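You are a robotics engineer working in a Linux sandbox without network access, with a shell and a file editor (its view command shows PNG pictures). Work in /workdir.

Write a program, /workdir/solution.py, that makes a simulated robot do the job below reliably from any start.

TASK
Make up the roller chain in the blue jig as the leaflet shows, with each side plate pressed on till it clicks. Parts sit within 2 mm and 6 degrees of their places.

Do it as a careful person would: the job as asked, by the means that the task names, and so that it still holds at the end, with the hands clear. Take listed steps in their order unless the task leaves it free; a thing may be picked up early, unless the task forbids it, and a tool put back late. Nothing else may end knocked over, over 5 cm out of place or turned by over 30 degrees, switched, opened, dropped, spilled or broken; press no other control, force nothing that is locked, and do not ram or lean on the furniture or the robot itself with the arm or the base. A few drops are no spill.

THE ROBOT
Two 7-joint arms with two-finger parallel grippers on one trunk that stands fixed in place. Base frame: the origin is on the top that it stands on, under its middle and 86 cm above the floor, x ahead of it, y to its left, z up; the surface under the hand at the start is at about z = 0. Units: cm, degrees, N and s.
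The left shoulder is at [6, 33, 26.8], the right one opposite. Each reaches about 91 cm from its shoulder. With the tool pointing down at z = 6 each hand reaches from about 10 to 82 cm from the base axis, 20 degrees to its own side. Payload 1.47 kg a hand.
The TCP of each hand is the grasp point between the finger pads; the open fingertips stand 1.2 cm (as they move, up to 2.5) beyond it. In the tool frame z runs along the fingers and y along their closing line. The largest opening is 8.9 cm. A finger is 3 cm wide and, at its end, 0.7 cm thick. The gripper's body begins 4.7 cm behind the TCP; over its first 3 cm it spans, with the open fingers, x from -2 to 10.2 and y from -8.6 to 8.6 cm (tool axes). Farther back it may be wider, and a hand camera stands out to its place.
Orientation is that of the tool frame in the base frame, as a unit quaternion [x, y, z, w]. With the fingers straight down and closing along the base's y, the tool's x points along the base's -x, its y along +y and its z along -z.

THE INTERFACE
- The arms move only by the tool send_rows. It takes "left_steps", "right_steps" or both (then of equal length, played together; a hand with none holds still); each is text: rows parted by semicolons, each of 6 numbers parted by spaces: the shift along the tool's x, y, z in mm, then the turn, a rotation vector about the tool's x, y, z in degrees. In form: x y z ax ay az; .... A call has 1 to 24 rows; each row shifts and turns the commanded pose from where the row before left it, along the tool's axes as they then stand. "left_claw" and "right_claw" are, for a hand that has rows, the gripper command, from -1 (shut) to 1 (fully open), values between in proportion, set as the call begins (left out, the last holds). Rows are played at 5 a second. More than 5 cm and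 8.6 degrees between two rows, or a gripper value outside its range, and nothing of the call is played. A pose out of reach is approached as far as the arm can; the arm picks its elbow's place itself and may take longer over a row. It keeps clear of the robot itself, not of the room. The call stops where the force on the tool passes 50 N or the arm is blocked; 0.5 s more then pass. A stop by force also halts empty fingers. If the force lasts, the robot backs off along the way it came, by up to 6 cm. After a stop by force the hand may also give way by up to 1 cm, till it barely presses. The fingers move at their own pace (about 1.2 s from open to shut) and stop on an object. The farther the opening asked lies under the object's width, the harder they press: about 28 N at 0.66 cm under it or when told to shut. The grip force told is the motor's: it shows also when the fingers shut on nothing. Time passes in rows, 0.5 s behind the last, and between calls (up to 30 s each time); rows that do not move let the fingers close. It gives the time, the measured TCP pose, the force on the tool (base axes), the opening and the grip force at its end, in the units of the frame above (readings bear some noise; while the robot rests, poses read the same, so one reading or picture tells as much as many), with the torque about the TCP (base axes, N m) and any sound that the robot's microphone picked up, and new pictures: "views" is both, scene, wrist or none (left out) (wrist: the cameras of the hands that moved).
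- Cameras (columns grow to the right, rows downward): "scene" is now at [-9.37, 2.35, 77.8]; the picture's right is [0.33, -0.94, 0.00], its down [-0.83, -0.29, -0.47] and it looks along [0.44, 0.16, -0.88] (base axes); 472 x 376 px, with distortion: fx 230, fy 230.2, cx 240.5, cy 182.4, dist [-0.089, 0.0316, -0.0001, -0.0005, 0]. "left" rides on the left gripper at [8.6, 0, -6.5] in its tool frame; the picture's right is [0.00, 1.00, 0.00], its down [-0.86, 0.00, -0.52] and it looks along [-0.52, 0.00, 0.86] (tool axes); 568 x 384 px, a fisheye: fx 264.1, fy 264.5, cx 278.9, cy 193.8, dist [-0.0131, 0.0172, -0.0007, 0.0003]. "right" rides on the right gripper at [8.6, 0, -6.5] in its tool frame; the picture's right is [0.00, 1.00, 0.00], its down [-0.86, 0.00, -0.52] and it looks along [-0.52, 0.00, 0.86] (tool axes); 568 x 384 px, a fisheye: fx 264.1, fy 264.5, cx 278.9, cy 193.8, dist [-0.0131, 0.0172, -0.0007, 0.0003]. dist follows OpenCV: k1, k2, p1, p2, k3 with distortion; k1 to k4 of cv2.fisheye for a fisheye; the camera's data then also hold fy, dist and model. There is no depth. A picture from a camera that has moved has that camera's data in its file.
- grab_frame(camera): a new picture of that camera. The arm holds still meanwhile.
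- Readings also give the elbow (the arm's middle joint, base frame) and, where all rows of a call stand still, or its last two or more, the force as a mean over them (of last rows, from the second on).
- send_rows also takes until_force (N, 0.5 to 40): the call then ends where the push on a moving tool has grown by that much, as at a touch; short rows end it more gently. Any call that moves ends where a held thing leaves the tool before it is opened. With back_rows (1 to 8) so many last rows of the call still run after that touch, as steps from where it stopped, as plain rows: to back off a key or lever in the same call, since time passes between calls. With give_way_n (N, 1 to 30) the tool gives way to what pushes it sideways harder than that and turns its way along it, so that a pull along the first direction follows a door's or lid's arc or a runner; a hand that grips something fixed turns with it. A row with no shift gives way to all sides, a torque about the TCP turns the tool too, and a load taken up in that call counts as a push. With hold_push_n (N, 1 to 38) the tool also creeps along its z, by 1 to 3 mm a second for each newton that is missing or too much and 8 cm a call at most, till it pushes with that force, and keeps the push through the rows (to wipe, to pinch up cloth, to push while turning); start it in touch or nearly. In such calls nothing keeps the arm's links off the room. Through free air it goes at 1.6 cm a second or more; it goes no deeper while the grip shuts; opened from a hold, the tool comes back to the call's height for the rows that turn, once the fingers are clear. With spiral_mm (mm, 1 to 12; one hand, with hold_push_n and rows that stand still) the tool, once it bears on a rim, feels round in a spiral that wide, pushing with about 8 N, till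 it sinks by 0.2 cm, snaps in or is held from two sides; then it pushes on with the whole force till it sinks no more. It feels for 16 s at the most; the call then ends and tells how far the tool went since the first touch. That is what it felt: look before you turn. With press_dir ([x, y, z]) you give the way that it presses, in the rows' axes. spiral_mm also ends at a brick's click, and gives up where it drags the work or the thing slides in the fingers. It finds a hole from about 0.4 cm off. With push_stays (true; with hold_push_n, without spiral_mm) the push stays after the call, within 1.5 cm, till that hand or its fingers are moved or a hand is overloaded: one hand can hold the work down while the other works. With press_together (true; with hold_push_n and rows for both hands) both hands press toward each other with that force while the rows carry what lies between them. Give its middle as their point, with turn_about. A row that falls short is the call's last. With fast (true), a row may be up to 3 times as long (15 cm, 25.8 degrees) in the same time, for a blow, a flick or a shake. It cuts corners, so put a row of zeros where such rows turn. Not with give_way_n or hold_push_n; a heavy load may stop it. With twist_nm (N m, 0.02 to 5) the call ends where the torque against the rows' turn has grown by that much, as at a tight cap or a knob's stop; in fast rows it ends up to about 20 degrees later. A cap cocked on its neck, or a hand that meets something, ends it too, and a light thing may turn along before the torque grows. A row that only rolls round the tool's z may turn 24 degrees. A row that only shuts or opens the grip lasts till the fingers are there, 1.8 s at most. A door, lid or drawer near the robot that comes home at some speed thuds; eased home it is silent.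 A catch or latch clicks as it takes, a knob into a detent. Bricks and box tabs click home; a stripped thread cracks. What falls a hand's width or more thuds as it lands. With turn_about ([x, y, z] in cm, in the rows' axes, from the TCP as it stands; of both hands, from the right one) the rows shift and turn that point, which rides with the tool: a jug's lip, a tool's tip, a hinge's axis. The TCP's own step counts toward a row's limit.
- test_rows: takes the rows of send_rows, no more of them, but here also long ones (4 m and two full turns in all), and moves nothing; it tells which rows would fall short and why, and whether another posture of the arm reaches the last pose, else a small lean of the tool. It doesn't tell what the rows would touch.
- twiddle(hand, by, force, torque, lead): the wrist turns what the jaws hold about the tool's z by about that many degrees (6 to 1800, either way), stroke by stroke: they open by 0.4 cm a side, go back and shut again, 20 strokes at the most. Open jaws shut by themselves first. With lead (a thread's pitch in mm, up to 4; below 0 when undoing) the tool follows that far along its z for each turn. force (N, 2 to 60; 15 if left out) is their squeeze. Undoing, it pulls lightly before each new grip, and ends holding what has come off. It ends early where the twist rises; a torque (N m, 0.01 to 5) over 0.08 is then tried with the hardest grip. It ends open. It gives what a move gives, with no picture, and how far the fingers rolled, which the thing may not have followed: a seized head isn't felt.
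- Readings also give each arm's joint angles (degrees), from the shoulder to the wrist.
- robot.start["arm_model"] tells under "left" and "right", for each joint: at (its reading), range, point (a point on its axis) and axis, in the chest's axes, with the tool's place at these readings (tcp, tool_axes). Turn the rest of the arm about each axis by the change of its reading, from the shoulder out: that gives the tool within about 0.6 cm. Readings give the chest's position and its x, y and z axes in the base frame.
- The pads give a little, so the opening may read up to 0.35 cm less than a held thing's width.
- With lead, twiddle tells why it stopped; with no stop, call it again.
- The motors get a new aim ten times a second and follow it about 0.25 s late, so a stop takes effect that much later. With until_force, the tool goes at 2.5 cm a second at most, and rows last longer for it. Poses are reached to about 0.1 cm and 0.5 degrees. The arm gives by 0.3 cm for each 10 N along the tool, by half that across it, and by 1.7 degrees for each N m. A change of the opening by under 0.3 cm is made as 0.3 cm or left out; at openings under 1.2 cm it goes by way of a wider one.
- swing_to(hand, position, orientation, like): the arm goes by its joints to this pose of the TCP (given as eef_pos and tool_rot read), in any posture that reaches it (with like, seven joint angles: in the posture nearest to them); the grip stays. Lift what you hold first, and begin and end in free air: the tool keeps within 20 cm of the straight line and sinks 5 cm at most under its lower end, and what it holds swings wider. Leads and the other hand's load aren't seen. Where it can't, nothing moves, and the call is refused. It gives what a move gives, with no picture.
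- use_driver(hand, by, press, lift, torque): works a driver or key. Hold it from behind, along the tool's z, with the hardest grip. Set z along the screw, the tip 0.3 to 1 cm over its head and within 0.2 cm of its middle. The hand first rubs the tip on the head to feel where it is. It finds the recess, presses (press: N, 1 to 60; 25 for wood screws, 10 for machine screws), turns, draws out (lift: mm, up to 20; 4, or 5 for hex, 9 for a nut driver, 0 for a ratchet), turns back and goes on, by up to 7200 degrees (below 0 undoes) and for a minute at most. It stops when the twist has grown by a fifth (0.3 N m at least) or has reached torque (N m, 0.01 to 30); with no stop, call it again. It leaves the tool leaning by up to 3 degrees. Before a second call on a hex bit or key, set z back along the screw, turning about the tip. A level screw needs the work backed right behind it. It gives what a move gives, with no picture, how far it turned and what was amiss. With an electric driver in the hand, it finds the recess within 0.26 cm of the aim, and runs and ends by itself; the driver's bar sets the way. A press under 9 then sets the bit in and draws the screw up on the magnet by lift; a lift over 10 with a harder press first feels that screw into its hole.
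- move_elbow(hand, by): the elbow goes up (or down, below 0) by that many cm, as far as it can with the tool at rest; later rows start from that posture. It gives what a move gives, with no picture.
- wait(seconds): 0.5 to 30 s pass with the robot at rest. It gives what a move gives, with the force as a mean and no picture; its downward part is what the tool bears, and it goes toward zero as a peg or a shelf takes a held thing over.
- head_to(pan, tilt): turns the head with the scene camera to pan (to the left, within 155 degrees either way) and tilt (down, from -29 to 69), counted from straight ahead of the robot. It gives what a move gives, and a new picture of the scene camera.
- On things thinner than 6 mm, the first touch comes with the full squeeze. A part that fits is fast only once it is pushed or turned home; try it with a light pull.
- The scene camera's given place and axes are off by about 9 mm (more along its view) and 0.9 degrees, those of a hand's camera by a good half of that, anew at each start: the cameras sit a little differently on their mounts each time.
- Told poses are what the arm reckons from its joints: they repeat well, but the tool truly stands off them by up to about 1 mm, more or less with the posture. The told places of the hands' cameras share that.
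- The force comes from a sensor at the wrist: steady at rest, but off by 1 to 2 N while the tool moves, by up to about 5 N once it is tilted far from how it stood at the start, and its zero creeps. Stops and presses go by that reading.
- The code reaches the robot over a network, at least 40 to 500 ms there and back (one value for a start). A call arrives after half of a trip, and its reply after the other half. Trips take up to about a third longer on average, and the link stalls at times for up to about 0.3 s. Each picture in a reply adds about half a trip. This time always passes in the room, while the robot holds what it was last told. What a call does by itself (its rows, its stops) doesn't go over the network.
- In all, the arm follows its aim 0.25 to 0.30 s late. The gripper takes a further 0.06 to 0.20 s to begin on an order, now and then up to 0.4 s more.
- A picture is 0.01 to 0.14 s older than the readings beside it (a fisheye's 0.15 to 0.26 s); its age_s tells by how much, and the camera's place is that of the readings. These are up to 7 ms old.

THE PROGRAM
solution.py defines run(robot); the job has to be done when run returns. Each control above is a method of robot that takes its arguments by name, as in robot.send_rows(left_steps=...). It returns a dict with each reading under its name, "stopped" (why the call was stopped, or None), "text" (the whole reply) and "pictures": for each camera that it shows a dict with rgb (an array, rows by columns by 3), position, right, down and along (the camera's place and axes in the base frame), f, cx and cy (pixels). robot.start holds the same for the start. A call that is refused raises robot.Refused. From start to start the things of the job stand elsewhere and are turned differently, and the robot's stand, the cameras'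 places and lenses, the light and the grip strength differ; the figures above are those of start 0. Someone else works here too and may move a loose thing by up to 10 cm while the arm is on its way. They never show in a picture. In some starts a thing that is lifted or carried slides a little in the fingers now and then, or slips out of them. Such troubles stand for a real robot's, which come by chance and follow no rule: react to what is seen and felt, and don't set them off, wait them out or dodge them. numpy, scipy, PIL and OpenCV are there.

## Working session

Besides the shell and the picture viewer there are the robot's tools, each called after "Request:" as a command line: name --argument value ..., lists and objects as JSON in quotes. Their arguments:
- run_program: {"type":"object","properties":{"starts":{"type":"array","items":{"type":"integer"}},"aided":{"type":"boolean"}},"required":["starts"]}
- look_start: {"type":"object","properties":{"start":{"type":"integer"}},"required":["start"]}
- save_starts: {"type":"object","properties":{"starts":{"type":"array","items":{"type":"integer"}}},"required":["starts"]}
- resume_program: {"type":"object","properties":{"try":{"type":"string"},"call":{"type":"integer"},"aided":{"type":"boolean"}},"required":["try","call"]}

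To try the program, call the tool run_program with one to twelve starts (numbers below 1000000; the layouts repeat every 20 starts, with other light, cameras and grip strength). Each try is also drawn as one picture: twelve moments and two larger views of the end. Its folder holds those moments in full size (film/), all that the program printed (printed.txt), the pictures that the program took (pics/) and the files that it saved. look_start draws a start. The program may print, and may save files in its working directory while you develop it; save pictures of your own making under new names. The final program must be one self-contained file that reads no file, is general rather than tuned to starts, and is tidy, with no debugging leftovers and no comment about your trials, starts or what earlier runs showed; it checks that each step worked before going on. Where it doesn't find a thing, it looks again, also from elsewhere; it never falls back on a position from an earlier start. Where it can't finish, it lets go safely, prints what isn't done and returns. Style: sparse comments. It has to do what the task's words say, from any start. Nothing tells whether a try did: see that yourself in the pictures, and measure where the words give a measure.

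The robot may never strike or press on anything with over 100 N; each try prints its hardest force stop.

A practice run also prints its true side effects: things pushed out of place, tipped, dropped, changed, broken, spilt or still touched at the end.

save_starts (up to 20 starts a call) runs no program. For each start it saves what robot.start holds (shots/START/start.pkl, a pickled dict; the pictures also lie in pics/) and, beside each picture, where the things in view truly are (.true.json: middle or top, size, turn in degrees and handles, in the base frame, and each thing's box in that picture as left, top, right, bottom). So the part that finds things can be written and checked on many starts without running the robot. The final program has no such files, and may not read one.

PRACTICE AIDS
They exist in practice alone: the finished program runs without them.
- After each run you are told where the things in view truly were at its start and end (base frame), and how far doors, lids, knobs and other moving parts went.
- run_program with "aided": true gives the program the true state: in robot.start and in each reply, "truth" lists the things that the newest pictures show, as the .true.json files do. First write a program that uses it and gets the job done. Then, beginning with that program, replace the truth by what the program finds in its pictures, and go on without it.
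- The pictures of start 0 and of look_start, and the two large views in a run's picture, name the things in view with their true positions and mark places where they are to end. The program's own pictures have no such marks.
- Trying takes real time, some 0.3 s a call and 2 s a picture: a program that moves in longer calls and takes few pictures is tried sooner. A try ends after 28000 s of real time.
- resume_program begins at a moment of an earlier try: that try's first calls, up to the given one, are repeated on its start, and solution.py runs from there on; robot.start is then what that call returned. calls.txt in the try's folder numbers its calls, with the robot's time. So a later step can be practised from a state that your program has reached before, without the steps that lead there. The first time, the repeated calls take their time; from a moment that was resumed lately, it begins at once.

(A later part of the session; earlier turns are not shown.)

Request:
run_program --starts '[7,8,16]'

```text
start 7: the program ran to its end; ended at 1194 s after 516 calls; force stops 0; side effects: none; picture: runs/010_start7/film.png
truly, at the start (base frame, cm): pin link middle [40.8, 41.0, 4.9], turned -86.0 degrees; pin link middle [33.8, 42.2, 4.9], turned -96.0 degrees; pin link middle [26.8, 41.0, 4.9], turned -87.0 degrees; roller link middle [43.3, 1.0, 4.4], turned -93.0 degrees; roller link middle [37.3, -1.0, 4.4], turned -85.0 degrees; roller link middle [31.3, 1.0, 4.4], turned -88.0 degrees; roller link middle [25.3, -1.0, 4.4], turned -95.0 degrees; side plate middle [25.8, 29.5, 4.2], turned -90.0 degrees; side plate middle [25.8, 21.0, 4.2], turned -90.0 degrees; side plate middle [25.8, 12.5, 4.2], turned -90.0 degrees; wing nut middle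 [58.4, 32.1, 38.1], turned 102.0 degrees; bottom third sixteen-drawer parts cabinet drawer middle [61.3, 40.2, 38.9], slid to 0.0 (shut 0.0, open 12.5); bottom right sixteen-drawer parts cabinet drawer middle [61.3, 30.5, 38.9], slid to 0.0 (shut 0.0, open 12.5); bottom second sixteen-drawer parts cabinet drawer middle [61.3, 49.9, 38.9], slid to 0.0 (shut 0.0, open 12.5); chain leaflet middle [58.0, 18.0, 13.0], turned -90.0 degrees; chain jig middle [36.3, 21.0, 4.8], turned -90.0 degrees
truly, at the end (base frame, cm): pin link middle [36.3, 15.9, 6.1], turned -90.0 degrees; pin link middle [30.4, 47.5, 4.9], turned -94.0 degrees; pin link middle [36.4, 48.4, 4.0], turned 0.0 degrees; roller link middle [43.3, 1.0, 4.4], turned -93.0 degrees; roller link middle [37.3, -1.0, 4.4], turned -85.0 degrees; roller link middle [31.3, 1.0, 4.4], turned -88.0 degrees; roller link middle [25.3, -1.0, 4.4], turned -95.0 degrees; side plate middle [25.8, 29.5, 4.2], turned -90.0 degrees; side plate middle [25.8, 21.0, 4.2], turned -90.0 degrees; side plate middle [25.8, 12.5, 4.2], turned -90.0 degrees; chain jig middle [36.3, 21.0, 4.8], turned -90.0 degrees; chain parts board middle [34.3, 21.0, 2.0], turned -90.0 degrees; corded drill middle [39.1, -50.1, 3.1], turned -180.0 degrees; plywood sample middle [30.0, 61.0, 0.6], turned 90.0 degrees; burred steel strip middle [41.0, -25.0, 0.3], turned 86.0 degrees; drill trigger middle [37.1, -48.4, 2.3], slid to -0.0 (shut 0.0, open 0.8)
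truly, parts that move: bottom third sixteen-drawer parts cabinet drawer slides from 0 (shut) to 125 (open) mm: 0 at the start, 0 to 0 on the way, 0 at the end; bottom right sixteen-drawer parts cabinet drawer slides from 0 (shut) to 125 (open) mm: 0 at the start, 0 to 0 on the way, 0 at the end; bottom second sixteen-drawer parts cabinet drawer slides from 0 (shut) to 125 (open) mm: 0 at the start, 0 to 0 on the way, 0 at the end; drill trigger slides from 0 (shut) to 8 (open) mm: -0 at the start, -0 to -0 on the way, -0 at the end
Stopped: no pin link could be brought to its place
Not done: pin link at +0.0 cm along the jig is not in place
Not done: pin link at +5.1 cm along the jig is not in place
Not done: roller link at -7.6 cm along the jig is not in place
Not done: roller link at -2.5 cm along the jig is not in place
Not done: roller link at +2.5 cm along the jig is not in place
Not done: roller link at +7.6 cm along the jig is not in place
Not done: side plate at -5.1 cm along the jig is not in place
Not done: side plate at +0.0 cm along the jig is not in place
Not done: side plate at +5.1 cm along the jig is not in place

start 8: the program ran to its end; ended at 1209 s after 783 calls; force stops 0; side effects: none; picture: runs/010_start8/film.png
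truly, at the start (base frame, cm): pin link middle [35.8, 46.0, 4.9], turned -86.0 degrees; pin link middle [28.8, 47.2, 4.9], turned -96.0 degrees; pin link middle [21.8, 46.0, 4.9], turned -87.0 degrees; roller link middle [38.3, 6.0, 4.4], turned -93.0 degrees; roller link middle [32.3, 4.0, 4.4], turned -85.0 degrees; roller link middle [26.3, 6.0, 4.4], turned -88.0 degrees; roller link middle [20.3, 4.0, 4.4], turned -95.0 degrees; side plate middle [20.8, 34.5, 4.2], turned -90.0 degrees; side plate middle [20.8, 26.0, 4.2], turned -90.0 degrees; side plate middle [20.8, 17.5, 4.2], turned -90.0 degrees; bottom second sixteen-drawer parts cabinet drawer middle [56.3, 54.9, 38.9], slid to 0.0 (shut 0.0, open 12.5); bottom third sixteen-drawer parts cabinet drawer middle [56.3, 45.2, 38.9], slid to 0.0 (shut 0.0, open 12.5); wing nut middle [53.4, 37.0, 38.1], turned 102.0 degrees; bottom left sixteen-drawer parts cabinet drawer middle [56.3, 64.6, 38.9], slid to 0.0 (shut 0.0, open 12.5); bottom right sixteen-drawer parts cabinet drawer middle [56.3, 35.5, 38.9], slid to 0.0 (shut 0.0, open 12.5); paint can lid middle [53.0, 65.0, 9.8], turned -90.0 degrees
truly, at the end (base frame, cm): pin link middle [31.3, 20.8, 6.1], turned -91.0 degrees; pin link middle [31.2, 25.9, 6.1], turned -90.0 degrees; pin link middle [31.2, 31.0, 6.1], turned -91.0 degrees; roller link middle [31.3, 23.4, 5.9], turned -87.0 degrees; roller link middle [31.3, 18.4, 5.9], turned -90.0 degrees; roller link middle [31.2, 28.5, 5.9], turned 91.0 degrees; roller link middle [31.2, 33.6, 5.9], turned -90.0 degrees; side plate middle [31.2, 31.0, 7.2], turned -91.0 degrees; side plate middle [31.2, 25.9, 7.2], turned -90.0 degrees; side plate middle [31.3, 20.8, 7.2], turned -91.0 degrees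; chain jig middle [31.3, 26.0, 4.8], turned -90.0 degrees; chain parts board middle [29.3, 26.0, 2.0], turned -90.0 degrees; chain leaflet middle [53.0, 23.0, 13.0], turned -90.0 degrees; plywood sample middle [25.0, 66.0, 0.6], turned 90.0 degrees; bottom second sixteen-drawer parts cabinet drawer middle [56.3, 54.9, 38.9], slid to 0.0 (shut 0.0, open 12.5); wing nut middle [53.4, 37.0, 38.1], turned 102.0 degrees
truly, parts that move: bottom second sixteen-drawer parts cabinet drawer slides from 0 (shut) to 125 (open) mm: 0 at the start, 0 to 0 on the way, 0 at the end; bottom third sixteen-drawer parts cabinet drawer slides from 0 (shut) to 125 (open) mm: 0 at the start, 0 to 0 on the way, 0 at the end; bottom left sixteen-drawer parts cabinet drawer slides from 0 (shut) to 125 (open) mm: 0 at the start, 0 to 0 on the way, 0 at the end; bottom right sixteen-drawer parts cabinet drawer slides from 0 (shut) to 125 (open) mm: 0 at the start, 0 to 0 on the way, 0 at the end; drill trigger slides from 0 (shut) to 8 (open) mm: -0 at the start, -0 to -0 on the way, -0 at the end; drill chuck turns from 0 (shut) to 360 (open) degrees: 0 at the start, 0 to 0 on the way, 0 at the end; nail slides from 0 (shut) to 36 (open) mm: 0 at the start, 0 to 0 on the way, 0 at the end

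start 16: the program ran to its end; ended at 1158 s after 545 calls; force stops 0; side effects: none; picture: runs/010_start16/film.png
truly, at the start (base frame, cm): pin link middle [40.8, 41.0, 4.9], turned -86.0 degrees; pin link middle [33.8, 42.2, 4.9], turned -96.0 degrees; pin link middle [26.8, 41.0, 4.9], turned -87.0 degrees; roller link middle [43.3, 1.0, 4.4], turned -93.0 degrees; roller link middle [37.3, -1.0, 4.4], turned -85.0 degrees; roller link middle [31.3, 1.0, 4.4], turned -88.0 degrees; roller link middle [25.3, -1.0, 4.4], turned -95.0 degrees; side plate middle [25.8, 29.5, 4.2], turned -90.0 degrees; side plate middle [25.8, 21.0, 4.2], turned -90.0 degrees; side plate middle [25.8, 12.5, 4.2], turned -90.0 degrees; nut middle [58.4, 61.2, 37.6], turned 102.0 degrees; nut middle [58.4, 41.8, 37.6], turned 102.0 degrees; bottom second sixteen-drawer parts cabinet drawer middle [61.3, 49.9, 38.9], slid to 0.0 (shut 0.0, open 12.5); bottom left sixteen-drawer parts cabinet drawer middle [61.3, 59.6, 38.9], slid to 0.0 (shut 0.0, open 12.5); nut middle [61.6, 58.1, 37.6], turned 70.0 degrees; chain jig middle [36.3, 21.0, 4.8], turned -90.0 degrees
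truly, at the end (base frame, cm): pin link middle [36.2, 15.9, 6.1], turned -90.0 degrees; pin link middle [39.5, 47.5, 4.0], turned 4.0 degrees; pin link middle [26.8, 41.0, 4.9], turned -87.0 degrees; roller link middle [43.3, 1.0, 4.4], turned -93.0 degrees; roller link middle [37.3, -1.0, 4.4], turned -85.0 degrees; roller link middle [31.3, 1.0, 4.4], turned -88.0 degrees; roller link middle [25.3, -1.0, 4.4], turned -95.0 degrees; side plate middle [25.8, 29.5, 4.2], turned -90.0 degrees; side plate middle [25.8, 21.0, 4.2], turned -90.0 degrees; side plate middle [25.8, 12.5, 4.2], turned -90.0 degrees; plywood sample middle [30.0, 61.0, 0.6], turned 90.0 degrees; paint can lid middle [58.0, 60.0, 9.8], turned -90.0 degrees; blue paint can middle [58.0, 60.0, 4.9], turned -90.0 degrees; corded drill middle [39.1, -50.1, 3.1], turned -180.0 degrees; burred steel strip middle [41.0, -25.0, 0.3], turned 86.0 degrees; drill trigger middle [37.1, -48.4, 2.3], slid to -0.0 (shut 0.0, open 0.8)
truly, parts that move: bottom second sixteen-drawer parts cabinet drawer slides from 0 (shut) to 125 (open) mm: 0 at the start, 0 to 0 on the way, 0 at the end; bottom left sixteen-drawer parts cabinet drawer slides from 0 (shut) to 125 (open) mm: 0 at the start, 0 to 0 on the way, 0 at the end; bottom right sixteen-drawer parts cabinet drawer slides from 0 (shut) to 125 (open) mm: 0 at the start, 0 to 0 on the way, 0 at the end; drill chuck turns from 0 (shut) to 360 (open) degrees: 0 at the start, 0 to 0 on the way, 0 at the end; drill trigger slides from 0 (shut) to 8 (open) mm: -0 at the start, -0 to -0 on the way, -0 at the end
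solution.py:596: RuntimeWarning: Mean of empty slice.
  new = np.mean([mask[view.covers(shape, T) > 0].mean() for view, mask in zip(views, fresh)])
  ret = ret.dtype.type(ret / rcount)
Stopped: no pin link could be brought to its place
Not done: pin link at +0.0 cm along the jig is not in place
Not done: pin link at +5.1 cm along the jig is not in place
Not done: roller link at -7.6 cm along the jig is not in place
Not done: roller link at -2.5 cm along the jig is not in place
Not done: roller link at +2.5 cm along the jig is not in place
Not done: roller link at +7.6 cm along the jig is not in place
Not done: side plate at -5.1 cm along the jig is not in place
Not done: side plate at +0.0 cm along the jig is not in place
Not done: side plate at +5.1 cm along the jig is not in place
```

```bash
cd /workdir; for r in 7 16 8; do echo == $r; grep -E "CALIB|SABO|askew|pinch|SET DOWN|AWKW|GRAB|STRUCK|ADOPT|NOT SEAT|MISSED|SLID|DROPPED|SHOULDER|out of reach|gone" runs/010_start$r/log.txt | sed -E 's/ scores \[([0-9.]+) [^]]*\].*/ \1/' | head -22 | cut -c1-190; done
```

```text
== 7
CALIBRATED [36.41 21.04 4.62 0.00 0.00 89.94] [-0.50 -0.28 0.34 -0.14 0.41 0.27] [0.99 0.98 0.94 0.95 0.89 0.95 0.90 0.82 0.97]
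gone
SABOTAGE pin link other [27.53 4.90] -8.54
DROPPED
askew pin link [28.81 1.80 -0.82 -0.02 0.06 -90.00] tilt 102.09 up [0.96 0.20 -0.21] 0.83
pinch yaw 372.34 pitch 0.00 along -0.60 room 0.25 bite 0.60 skew 1.71 askew 47.10 w 4.62
pinched 4.51 [-0.05 0.13 0.06]
SET DOWN [26.00 0.00 -1.50 0.03 0.05 0.37] pitch 55 short 0.07
askew pin link [27.34 -0.05 -0.81 -0.02 0.06 -90.00] tilt 101.38 up [0.02 0.98 -0.20] 0.76
pinch yaw 89.21 pitch 0.00 along -0.60 room 0.25 bite 0.60 skew 1.81 askew 46.38 w 4.62
pinched 4.51 [-0.05 0.01 0.04]
SET DOWN [26.00 0.00 -1.50 0.03 0.05 0.37] pitch 55 short 0.14
askew pin link [27.35 -0.19 -0.81 -0.02 0.06 -90.00] tilt 100.94 up [0.01 0.98 -0.19] 0.74
pinch yaw 89.82 pitch 0.00 along -0.60 room 0.25 bite 0.60 skew 1.35 askew 45.94 w 4.61
pinched 4.51 [-0.00 -0.02 0.13]
SET DOWN [26.00 0.00 -1.50 0.03 0.05 0.26] pitch 55 short 0.13
askew pin link [27.39 -0.06 -0.79 -0.02 0.06 -90.00] tilt 101.54 up [0.01 0.98 -0.20] 0.73
pinch yaw 89.86 pitch 0.00 along -0.60 room 0.25 bite 0.60 skew 2.00 askew 46.54 w 4.62
pinched 4.51 [0.04 0.02 0.07]
SET DOWN [26.00 0.00 -1.50 0.03 0.05 0.41] pitch 55 short 0.12
askew pin link [27.43 -0.11 -0.79 -0.02 0.06 -90.00] tilt 101.28 up [0.01 0.98 -0.20] 0.78
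pinch yaw 90.03 pitch 0.00 along -0.60 room 0.25 bite 0.60 skew 1.71 askew 46.28 w 4.62
== 16
CALIBRATED [36.30 20.98 4.79 0.00 0.00 89.98] [-0.44 -0.84 0.91 -0.14 -0.32 -0.02] [0.99 0.98 0.91 0.95 0.93 0.90 0.87 0.83 0.98]
SABOTAGE pin link edge [1.29 -4.49] -20.77
DROPPED
askew pin link [0.27 -8.39 -1.08 0.07 -0.00 -89.90] tilt 101.51 up [0.97 -0.15 -0.20] 0.79
pinch yaw 261.22 pitch -12.00 along 0.60 room 0.25 bite 0.30 skew 17.52 askew 94.54 w 0.42
pinched 0.40 [-0.01 -0.10 0.15]
SET DOWN [26.00 -2.00 -1.50 0.07 -0.01 -87.65] pitch 55 short 0.01
  NOTE t=192.9 move [34.23 42.26 17.45] left hand out of reach, approached as far as the arm can: row 16 (row 16: joint 5 at its end (1 is at the shoulder); short by 0.3 cm and 7.0 degrees)
  NOTE t=223.3 move [39.36 47.45 13.68] left hand out of reach, approached as far as the arm can: row 9 (row 9: joint 6, 7 at its end (1 is at the shoulder); short by 0.2 cm and 4.0 degrees)
askew pin link [26.47 -3.12 -0.73 0.07 -0.00 -89.90] tilt 101.33 up [-0.06 0.98 -0.20] 0.71
pinch yaw 93.89 pitch 0.00 along -0.60 room 0.25 bite 0.60 skew 1.98 askew 46.33 w 4.62
  NOTE t=243.7 move [39.22 47.49 13.64] left hand out of reach, approached as far as the arm can: row 1 (row 1: joint 6, 7 at its end (1 is at the shoulder); short by 0.7 cm and 7.0 degrees)
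  NOTE t=280.4 move [35.77 8.47 13.74] left hand out of reach, approached as far as the arm can: row 9 (row 9: joint 6, 7 at its end (1 is at the shoulder); short by 0.1 cm and 8.0 degrees)
askew pin link [-8.65 1.40 0.09 0.07 -0.00 -89.90] tilt 125.56 up [0.81 0.00 -0.58] 0.36
  NOTE t=300.7 move [35.85 9.19 13.71] left hand out of reach, approached as far as the arm can: row 1 (row 1: joint 6, 7 at its end (1 is at the shoulder); short by 1.7 cm and 6.0 degrees)
askew pin link [26.01 -2.48 -1.86 0.07 -0.00 -89.90] tilt 106.15 up [-0.07 0.96 -0.28] 0.58
pinch yaw 92.28 pitch 0.00 along 0.60 room 0.25 bite 0.11 skew 5.14 askew 51.19 w 0.56
  NOTE t=365.8 move [39.22 47.39 13.62] left hand out of reach, approached as far as the arm can: row 9 (row 9: joint 6, 7 at its end (1 is at the shoulder); short by 0.1 cm and 4.0 degrees)
askew pin link [26.46 -3.12 -0.74 0.07 -0.00 -89.90] tilt 101.91 up [-0.06 0.98 -0.21] 0.71
pinch yaw 93.64 pitch 0.00 along -0.60 room 0.25 bite 0.60 skew 1.61 askew 46.91 w 4.62
  NOTE t=386.9 move [39.06 47.45 13.73] left hand out of reach, approached as far as the arm can: row 2 (row 2: joint 6, 7 at its end (1 is at the shoulder); short by 0.7 cm and 7.0 degrees)
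  NOTE t=426.1 move [39.30 47.59 13.70] left hand out of reach, approached as far as the arm can: row 9 (row 9: joint 6, 7 at its end (1 is at the shoulder); short by 0.2 cm and 4.0 degrees)
== 8
CALIBRATED [31.30 26.00 4.72 0.00 0.00 89.82] [-0.23 -0.06 -0.80 0.08 -0.01 -0.24] [0.98 0.99 0.96 0.94 0.95 0.97 0.86 0.84 0.97]
gone
AWKWARD []
askew pin link [15.82 -8.15 -0.31 0.00 0.00 -89.82] tilt 1.00 up [0.00 0.02 1.00] 0.77
pinch yaw 93.90 pitch 0.00 along 0.00 room -0.39 bite 0.60 skew 0.11 askew 25.00 w 0.78
pinched 0.81 [0.02 -0.03 0.05]
SET DOWN [16.00 -6.00 -1.50 0.00 0.00 0.00] pitch 0 short -0.33
SABOTAGE pin link edge [2.83 -3.77] -19.48
DROPPED
AWKWARD []
askew roller link [-19.93 -7.14 -0.44 0.07 -0.02 -89.81] tilt 0.24 up [-0.00 0.00 1.00] 0.88
pinch yaw 176.71 pitch 0.00 along 0.00 room 0.25 bite 0.60 skew 6.58 askew 25.00 w 4.93
pinched 4.88 [-0.04 -0.05 0.14]
SET DOWN [-26.00 -6.00 -1.50 -0.02 -0.07 90.00] pitch 0 short 0.08
SABOTAGE roller link topple [-15.50 2.06] 8.69
DROPPED
askew roller link [-14.78 -3.19 -0.37 0.01 0.05 -89.82] tilt 89.41 up [0.93 0.38 0.01] 0.80
pinch yaw 292.28 pitch 0.00 along 0.00 room 0.25 bite 0.60 skew 0.58 askew 89.41 w 2.25
pinched 2.26 [0.03 0.03 -0.06]
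SET DOWN [-26.00 2.00 -1.50 0.05 -0.01 89.98] pitch 0 short -0.17
askew roller link [-26.00 2.00 -0.36 0.01 0.05 -89.82] tilt 89.72 up [0.01 1.00 0.00] 0.86
pinch yaw 89.67 pitch -12.00 along -0.60 room 0.25 bite 0.60 skew 2.21 askew 25.00 w 4.93
```

```bash
cd /workdir && ls dev && cat dev/build.sh && wc -l dev/p*.py && cat dev/p0_debug.py
```

```text
ba0.py
base.py
build.sh
cal0.pkl
ik.py
lv.py
mont.py
ms.py
ortho.py
p0_debug.py
p1_vision.py
p2_find.py
p3_arm.py
p4_job.py
sum.py
t1.py
t2.py
t3.py
t4.py
t5.py
t6.py
vis0.py
cd /workdir
if [ "$1" = final ]; then cat dev/p[1-9]_*.py | grep -v '#D$' > solution.py; else cat dev/p[1-9]_*.py dev/p0_debug.py > solution.py; fi
if [ "$1" = sab ]; then echo "SABOTAGE = $2  #D" >> solution.py; fi
python3 -m py_compile solution.py && wc -l solution.py
   36 dev/p0_debug.py
  385 dev/p1_vision.py
  217 dev/p2_find.py
  242 dev/p3_arm.py
  507 dev/p4_job.py
 1387 total
import json as _json, sys as _sys, time as _time  #D
_log = open('log.txt', 'w'); _views = open('views.jsonl', 'w'); _count = [0, 0]  #D
def _fmt(a):  #D
    if isinstance(a, np.ndarray) and a.shape == (4, 4): a = to_vector(a)  #D
    if isinstance(a, (np.ndarray, list, tuple)): return '[' + ' '.join(_fmt(b) for b in a) + ']'  #D
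    return '%.2f' % a if isinstance(a, (float, np.floating)) else str(a)  #D
def log(*a): print(*[_fmt(b) for b in a], file=_log, flush=True)  #D
def log_reply(arm):  #D
    r = arm.reply; _count[1] = r['t']  #D
    extra = [l for l in r['text'].split('\n') if not l.startswith(('t:', 'left_', 'right_', 'chest', 'head pan', 'left joints', 'right joints')) and 'changed by as much' not in l]  #D
    if extra: log('  NOTE t=%.1f' % r['t'], _sys._getframe(2).f_code.co_name, arm.T[:3, 3], ' | '.join(extra)[:200])  #D
def log_view(arm, view):  #D
    log('  view', _count[0], 't=%.1f' % arm.reply['t'], _sys._getframe(2).f_code.co_name, arm.side, 'w', arm.opening, 'q', *[int(q) for q in arm.joints]); _count[0] += 1  #D
    print(_json.dumps(dict(tool=view.tool.tolist(), opening=view.opening, mount=view.mount.tolist(), by=_sys._getframe(2).f_code.co_name)), file=_views, flush=True)  #D
_notes = {}  #D
SABOTAGE = False  #D
_rng = []  #D
def sabotage(job, shape, x):  #D
    if not SABOTAGE: return  #D
    if not _rng: _rng.extend([np.random.default_rng(int(job.robot.start['pictures']['left']['rgb'].sum())), set()])  #D
    rng, done = _rng; arm = job.arm; k = STEPS.index((shape, x))  #D
    if k in done or k not in SABOTAGE: return  #D
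    done.add(k); kind = rng.choice(KINDS[shape.name[0]]); load = arm.load  #D
    here = apply(inv(job.jig), arm.T[:3, 3]); pitch = roll = 0; yaw = rng.uniform(-25, 25); h = 3.8  #D
    if kind == 'stand': p = here[:2] + [rng.uniform(-1.5, 1.5), rng.choice([-1, 1]) * rng.uniform(.6, 1.4)]; h = 2  #D
    if kind == 'jig': p = [x + rng.uniform(-3, 3), rng.uniform(-2, 2)]  #D
    if kind == 'edge': p = [x + rng.uniform(-3, 3), rng.choice([-1, 1]) * rng.uniform(2.7, 4.8)]  #D
    if kind == 'topple': p = [np.sign(here[0]) * 15.5, rng.uniform(-4, 8)]; roll = rng.choice([-1, 1]) * 55; h = 7  #D
    if kind == 'other':  #D
        o = [q for q in job.loose if q.shape is not SIDE_PLATE] or job.loose or [Part(shape, job.jig)]; p = apply(inv(job.jig), o[rng.integers(len(o))].middle)[:2] + rng.uniform(-1.8, 1.8, 2)  #D
    T = job.facing(job.jig @ level([*p, h], yaw), heading(arm.T)); arm.rise(1.0)  #D
    goal = load.tool_for(T); arm.travel(goal, job.jig[2, 3] + 7.5)  #D
    if roll: arm.move(goal @ turn('x', roll))  #D
    arm.open(WIDE); log('SABOTAGE', shape.name, kind, p, yaw); arm.move(raised(goal, 3))  #D
    raise Dropped('test')  #D
KINDS = dict(p=['jig', 'edge', 'topple', 'other'], r=['jig', 'jig', 'edge', 'topple', 'other'], s=['stand', 'stand', 'jig', 'edge'])  #D
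```

```bash
cd /workdir && cat dev/p1_vision.py
```

```text
"""Make up the roller chain in the blue jig: pin links, roller links, then side plates.

Lengths are in cm. A pose is a 4 x 4 matrix. A part's x runs along its length, its z along its
pins or holes, and its origin is the middle of its underside.
"""
import cv2
import numpy as np
from scipy.ndimage import map_coordinates
from scipy.spatial import cKDTree
from scipy.spatial.transform import Rotation as Rot

inv = np.linalg.inv
norm = np.linalg.norm

PITCH = 2.54
THICK = 0.32
PIN_LENGTH = 3.25
ROLLER_HEIGHT = 2.23
JIG_HEIGHT = 1.5
POST_HEIGHT = 1.6
STAND_HEIGHT = 0.8
UP = np.array([0.0, 0.0, 1.0])


# ---------------------------------------------------------------- poses

def pose(p=(0, 0, 0), rotation=None):
    T = np.eye(4)
    T[:3, 3] = p
    if rotation is not None:
        T[:3, :3] = rotation.as_matrix()
    return T


def shift(x=0.0, y=0.0, z=0.0):
    return pose((x, y, z))


def turn(axis, degrees):
    return pose(rotation=Rot.from_euler(axis, degrees, degrees=True))


def from_vector(v):
    return pose(v[:3], Rot.from_rotvec(v[3:], degrees=True))


def to_vector(T):
    return np.r_[T[:3, 3], Rot.from_matrix(T[:3, :3]).as_rotvec(degrees=True)]


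def apply(T, points):
    return points @ T[:3, :3].T + T[:3, 3]


def heading(T):
    return np.degrees(np.arctan2(T[1, 0], T[0, 0]))


def tilt(T):
    return np.degrees(np.arccos(np.clip(T[2, 2], -1, 1)))


def level(p, yaw):
    return pose(p) @ turn('z', yaw)


def wrap(angle, period=360.0):
    return (angle + period / 2) % period - period / 2


def unit(v):
    return v / (norm(v, axis=-1, keepdims=True) + 1e-12)


def fingertip(opening):
    """How far the fingertips stand beyond the TCP."""
    return 2.52 - 0.0277 * (opening - 2.0) ** 2


def finger_boxes(opening):
    """Low and high corners of the boxes that the finger on the tool's +y side fills."""
    gap, tip = opening / 2, fingertip(opening)
    return np.array([((-1.55, gap + 0.06, tip - 4.5), (1.55, gap + 0.85, tip + 0.05)),
                     ((-1.4, gap + 0.5, tip - 4.5), (1.4, gap + 1.65, tip - 1.3)),
                     ((-1.9, gap + 0.06, -6.0), (1.9, gap + 3.0, tip - 3.6)),
                     ((-1.9, gap + 2.0, -6.0), (1.9, gap + 5.5, tip - 4.6))])


def grid(*axes):
    return np.stack(np.meshgrid(*axes), -1).reshape(-1, len(axes)).astype(float)


def span(low, high, step):
    return np.linspace(low, high, int(np.ceil((high - low) / step)) + 1)


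# ---------------------------------------------------------------- shapes

def circle(x, radius, count):
    a = (np.arange(count) + 0.5) * 2 * np.pi / count
    out = np.stack([np.cos(a), np.sin(a), 0 * a], 1)
    return out * radius + [x, 0, 0], out


def polygon(corners, spacing):
    """Points and outward normals along the sides of an anticlockwise polygon."""
    corners = np.c_[corners, np.zeros(len(corners))]
    points, normals = [], []
    for a, b in zip(corners, np.roll(corners, -1, 0)):
        count = max(2, int(norm(b - a) / spacing))
        points += [a + (b - a) * t for t in (np.arange(count) + 1) / (count + 1)]
        normals += [np.cross(unit(b - a), UP)] * count
    return np.array(points), np.array(normals)


def rims(points, normals, z0, z1, eye):
    """The edges of an upright wall that may show, with their tangents."""
    near, far = (z1, z0) if eye[2] > (z0 + z1) / 2 else (z0, z1)
    sight = eye - points - near * UP
    facing = (sight * normals).sum(1)
    width = (z1 - z0) * facing / (sight ** 2).sum(1)
    crease = (facing <= 0) | (width > 0.011)
    tangents = np.cross(UP, normals)
    return (np.r_[points[crease] + near * UP, points[facing > 0] + far * UP],
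            np.r_[tangents[crease], tangents[facing > 0]])


class Plate:
    """A figure-of-eight link plate."""

    def __init__(self, radius, waist, z0, holes):
        self.radius, self.waist, self.z0, self.z1 = radius, waist, z0, z0 + THICK
        self.arc = (PITCH ** 2 / 4 + waist ** 2 - radius ** 2) / (2 * (radius - waist))
        self.join = PITCH / 2 * self.arc / (radius + self.arc)
        lobe, out = circle(PITCH / 2, radius, 32)
        keep = lobe[:, 0] > self.join
        x = np.linspace(-0.8, 0.8, 7)
        y = np.sqrt(self.arc ** 2 - x ** 2)
        side = np.stack([x, waist + self.arc - y, 0 * x], 1)
        half = np.r_[lobe[keep], side], np.r_[out[keep], np.stack([-x, y, 0 * x], 1) / self.arc]
        self.outline = [np.r_[h, -h] for h in half]
        self.holes = [circle(x, 0.42, 16) for x in (-PITCH / 2, PITCH / 2) if holes]
        flat = [lobe, -lobe, np.r_[side[3:4], -side[3:4]] + [[[-1, 0, 0]], [[1, 0, 0]]]]
        self.hulls = [np.r_[f.reshape(-1, 3) + self.z0 * UP, f.reshape(-1, 3) + self.z1 * UP] for f in flat]

    def inside(self, P):
        x, y, z = abs(P[..., 0]), abs(P[..., 1]), P[..., 2]
        lobe = np.hypot(x - PITCH / 2, y) < self.radius
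        middle = (x < self.join) & (y < self.waist + x * x / (2 * self.arc))
        return (lobe | middle) & (z > self.z0 + 0.02) & (z < self.z1 - 0.02)

    def edges(self, eye):
        found = [rims(*self.outline, self.z0, self.z1, eye)]
        face = self.z1 if eye[2] > self.z0 else self.z0
        found += [(p + face * UP, np.cross(UP, n)) for p, n in self.holes if abs(unit(eye)[2]) > 0.3]
        return found


class Rod:
    """A pin, post or roller; tip is the radius of its chamfered end's face."""

    def __init__(self, x, radius, z0, z1, tip=None):
        self.x, self.radius, self.z0, self.z1, self.tip = x, radius, z0, z1, tip
        ring = circle(x, radius, 16)[0]
        self.hulls = [np.concatenate([ring + z * UP for z in span(z0, z1, 0.5)])]

    def inside(self, P):
        return ((np.hypot(P[..., 0] - self.x, P[..., 1]) < self.radius - 0.03)
                & (P[..., 2] > self.z0) & (P[..., 2] < self.z1 - 0.06))

    def edges(self, eye):
        sight = (eye - [self.x, 0, 0]) * [1, 1, 0]
        found = []
        if norm(sight) > 0.15 * abs(eye[2]):
            across = np.cross(UP, unit(sight)) * self.radius
            axis = np.arange(self.z0 + 0.2, self.z1 - 0.15, 0.25)[:, None] * UP + [self.x, 0, 0]
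            found += [(axis + s * across, np.tile(UP, (len(axis), 1))) for s in (-1, 1)]
        if self.tip:
            points, normals = circle(self.x, self.tip, 16)
            shown = (normals @ sight < 0) | (eye[2] > self.z1 + 0.3 * norm(sight))
            found.append((points[shown] + self.z1 * UP, np.cross(UP, normals[shown])))
        return found


class JigPlate:
    """The jig's blue top with its three pockets; the origin is the middle of its top face."""

    def __init__(self):
        a, b, c = 2.355, 1.09, 0.52
        pocket = np.array([(c - a, -b), (a - c, -b), (a, c - b), (a, b - c),
                           (a - c, b), (c - a, b), (-a, b - c), (-a, c - b)])
        self.walls = [polygon([(-11.5, -3), (11.5, -3), (11.5, 3), (-11.5, 3)], 0.6)]
        self.hulls = []
        for x in (-2 * PITCH, 0, 2 * PITCH):
            points, normals = polygon(pocket + [x, 0], 0.3)
            self.walls.append((points, -normals))
            self.hulls.append(points)

    def inside(self, P):
        x, y, z = abs(P[..., 0]), abs(P[..., 1]), P[..., 2]
        pocket = (x < 7.5) & (y < 1.15) & (z > -THICK - 0.02)
        return (x < 11.4) & (y < 2.9) & (z < -0.02) & (z > -JIG_HEIGHT) & ~pocket

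    def edges(self, eye):
        return [rims(points, normals, -THICK, 0, eye) for points, normals in self.walls]


class Shape:
    """Solids that make one thing; its hulls outline what of it has the colour."""

    def __init__(self, name, colour, width, height, solids):
        self.name, self.colour, self.width, self.height, self.solids = name, colour, width, height, solids
        self.middle = UP * height / 2
        self.hulls = [h for s in solids for h in s.hulls]
        self.points = np.concatenate(self.hulls)

    def inside(self, P):
        return np.any([s.inside(P) for s in self.solids], 0)

    def edges(self, eye):
        found = [e for s in self.solids for e in s.edges(eye)]
        return np.concatenate([e[0] for e in found]), np.concatenate([e[1] for e in found])


ENDS = (-PITCH / 2, PITCH / 2)
PIN_LINK = Shape('pin link', 'grey', 0.8, PIN_LENGTH,
                 [Plate(1.04, 0.86, 0, False)] + [Rod(x, 0.397, THICK, PIN_LENGTH, 0.32) for x in ENDS])
ROLLER_LINK = Shape('roller link', 'grey', 2.4, ROLLER_HEIGHT,
                    [Plate(1.2, 0.99, z, True) for z in (0, ROLLER_HEIGHT - THICK)]
                    + [Rod(x, 0.794, THICK, ROLLER_HEIGHT - THICK) for x in ENDS])
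SIDE_PLATE = Shape('side plate', 'brass', 2.05, THICK, [Plate(1.04, 0.86, 0, True)])
JIG = Shape('jig', 'grey', 6, 0, [JigPlate()] + [Rod(7 * x, 0.397, 0, POST_HEIGHT, 0.32) for x in ENDS])


# ---------------------------------------------------------------- pictures

def camera_pose(picture):
    axes = np.array([picture['right'], picture['down'], picture['along']]).T
    return pose(picture['position'], Rot.from_matrix(axes))


class View:
    """One picture. The mount is the camera's true pose relative to its told one."""

    def __init__(self, picture, mount=None, tool=None, opening=None):
        self.picture, self.tool, self.opening = picture, tool, opening
        self.told = camera_pose(picture)
        self.mount = np.eye(4) if mount is None else mount
        self.rgb = picture['rgb'].astype(np.float32)
        self.K = np.array([[picture['f'], 0, picture['cx']], [0, picture['fy'], picture['cy']], [0, 0, 1.0]])
        self.dist = np.array(picture['dist'], float)
        soft = cv2.GaussianBlur(self.rgb, (0, 0), 0.6)
        red, green, blue = np.moveaxis(soft, 2, 0)
        self.channels = [(red + green + blue) / 3, (blue - red) * 0.7, (green - (red + blue) / 2) * 0.7]
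        self.blueness = np.log((blue + 8) / (red + 8))
        grain = abs(self.channels[0] - cv2.blur(self.channels[0], (3, 3)))
        self.noise = 1.0 + 4 * float(np.median(grain[60:-60, 100:-100]))

    @property
    def camera(self):
        return self.told @ self.mount

    def project(self, points, camera=None):
        q = apply(inv(self.camera if camera is None else camera), points)
        r = np.hypot(q[..., 0], q[..., 1]) + 1e-9
        angle = np.arctan2(r, q[..., 2])
        scale = angle * np.polyval(np.r_[self.dist[3::-1], 1], angle ** 2) / r
        return q[..., :2] * scale[..., None] * self.K[[0, 1], [0, 1]] + self.K[:2, 2]

    def on_plane(self, pixels, z):
        """Where the pixels' rays meet the level plane at z."""
        pixels = np.asarray(pixels, float).reshape(-1, 1, 2)
        undistort = cv2.fisheye.undistortPoints if self.picture['model'] == 'fisheye' else cv2.undistortPoints
        rays = np.c_[undistort(pixels, self.K, self.dist)[:, 0], np.ones(len(pixels))] @ self.camera[:3, :3].T
        eye = self.camera[:3, 3]
        return eye + rays * ((z - eye[2]) / np.minimum(rays[:, 2], -1e-3))[:, None]

    def in_frame(self, pixels):
        rows, columns = self.rgb.shape[:2]
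        u, v = pixels[..., 0], pixels[..., 1]
        return ((u > 4) & (u < columns - 5) & (v > 4) & (v < rows - 25)
                & (norm(pixels - self.K[:2, 2], axis=-1) < 0.485 * columns))

    def sees(self, points, things=()):
        """Which points are in the frame and hidden neither by the fingers nor by the things."""
        eye = self.camera[:3, 3]
        seen = self.in_frame(self.project(points))
        origin = apply(inv(self.tool), eye)
        rays = apply(inv(self.tool), points) - origin + 1e-9
        boxes = finger_boxes(self.opening)
        for low, high in np.r_[boxes, boxes * [1, -1, 1]]:
            a, b = (low - origin) / rays, (high - origin) / rays
            enter, leave = np.minimum(a, b).max(1), np.maximum(a, b).min(1)
            seen &= ~((enter < leave) & (enter < 1))
        path = points[:, None] + unit(eye - points)[:, None] * np.arange(0.12, 6, 0.2)[:, None]
        for shape, T in things:
            seen &= ~shape.inside(apply(inv(T), path)).any(1)
        return seen

    def contour(self, shape, T, others=()):
        """The shape's visible edge points in its own frame, their pixels and their normals there."""
        points, tangents = shape.edges(apply(inv(T), self.camera[:3, 3]))
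        seen = self.sees(apply(T, points), [(shape, T), *others])
        points, tangents = points[seen], tangents[seen]
        pixels = self.project(apply(T, points))
        along = unit(self.project(apply(T, points + 0.01 * tangents)) - pixels)
        return points, pixels, along[:, ::-1] * [1, -1]

    def find_edges(self, pixels, normals, reach):
        """Distance along each normal to the likeliest edge, and that edge's clearness from 0 to 1."""
        steps = np.arange(-reach - 1.25, reach + 1.26, 0.25)
        line = pixels[:, None] + steps[:, None] * normals[:, None]
        grid = line[..., None, :] + np.array([-1.3, 0, 1.3])[:, None] * (normals[:, ::-1] * [1, -1])[:, None, None]
        slope = 0
        for channel in self.channels:
            profile = map_coordinates(channel, [grid[..., 1], grid[..., 0]], order=1, mode='nearest').mean(2)
            slope = slope + (profile[:, 6:] - profile[:, :-6]) ** 2
        slope, steps = np.sqrt(slope), steps[5:-5]
        before, here, after = slope[:, :-4], slope[:, 2:-2], slope[:, 4:]
        peak = (here >= slope[:, 1:-3]) & (here >= slope[:, 3:-1])
        best = (peak * np.sqrt(here) * np.exp(-(steps / reach) ** 2)).argmax(1)
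        i = np.arange(len(best)), best
        fine = 0.25 * (after[i] - before[i]) / np.maximum(2 * here[i] - before[i] - after[i], 1e-3)
        clear = peak[i] * np.clip((here[i] / self.noise - 0.7) / 1.8, 0, 1)
        return steps[best] + np.clip(fine, -0.2, 0.2), clear

    def agreement(self, shape, T, others=()):
        """The share of the shape's visible edges that the picture shows where they should be."""
        points, pixels, normals = self.contour(shape, T, others)
        if len(points) < 20:
            return 0.0
        offset, clear = self.find_edges(pixels, normals, 2.0)
        return float(np.mean(clear * np.exp(-(offset / 1.1) ** 4)))

    def silhouette(self, hulls):
        mask = np.zeros(self.rgb.shape[:2], np.uint8)
        for hull in hulls:
            corners = np.round(self.project(hull) * 8).astype(np.int32)
            cv2.fillConvexPoly(mask, cv2.convexHull(corners), 1, shift=3)
        return mask

    def covers(self, shape, T):
        return self.silhouette([apply(T, h) for h in shape.hulls])


def fit(views, shape, start, slack, others=(), reaches=(5, 3, 2, 1.5, 1.5), frame=None, calibrate=False):
    """Move the shape till its edges lie on the pictures' edges.

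    Slack says how far start may be off, along and about the axes of frame (the shape's own if left
    out). With calibrate the views' common camera mount is fitted too.
    """
    slack = np.r_[slack, [1.0] * 3 + [1.5] * 3 if calibrate else []]
    free = np.flatnonzero(slack)
    x, mount = np.zeros(12), views[0].mount
    frame = start @ pose(shape.middle) if frame is None else frame

    def placed(x):
        return frame @ from_vector(x[:6]) @ inv(frame) @ start

    def misses(x):
        T, fitted = placed(x), mount @ from_vector(x[6:])
        return np.concatenate([((v.project(apply(T, points), v.told @ fitted) - goal) * normals).sum(1)
                               for v, points, goal, normals, _ in marks])

    for reach in reaches:
        marks = []
        for view in views:
            points, pixels, normals = view.contour(shape, placed(x), others)
            if len(points):
                offset, clear = view.find_edges(pixels, normals, reach)
                marks.append((view, points, pixels + normals * offset[:, None], normals, clear))
        if not marks:
            break
        clear = np.concatenate([m[4] for m in marks])
        miss = misses(x)
        slopes = np.stack([(misses(x + 0.01 * np.eye(12)[k]) - miss) / 0.01 for k in free], 1)
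        step, stiffness = np.zeros(len(free)), slack[free] ** -2.0
        for _ in range(5):
            weighted = slopes.T * clear / (1 + ((miss + slopes @ step) / (0.3 * reach)) ** 2)
            step = -np.linalg.solve(weighted @ slopes + np.diag(stiffness), weighted @ miss + stiffness * x[free])
        x[free] += step
        if calibrate:
            for view in views:
                view.mount = mount @ from_vector(x[6:])
    return placed(x)
```

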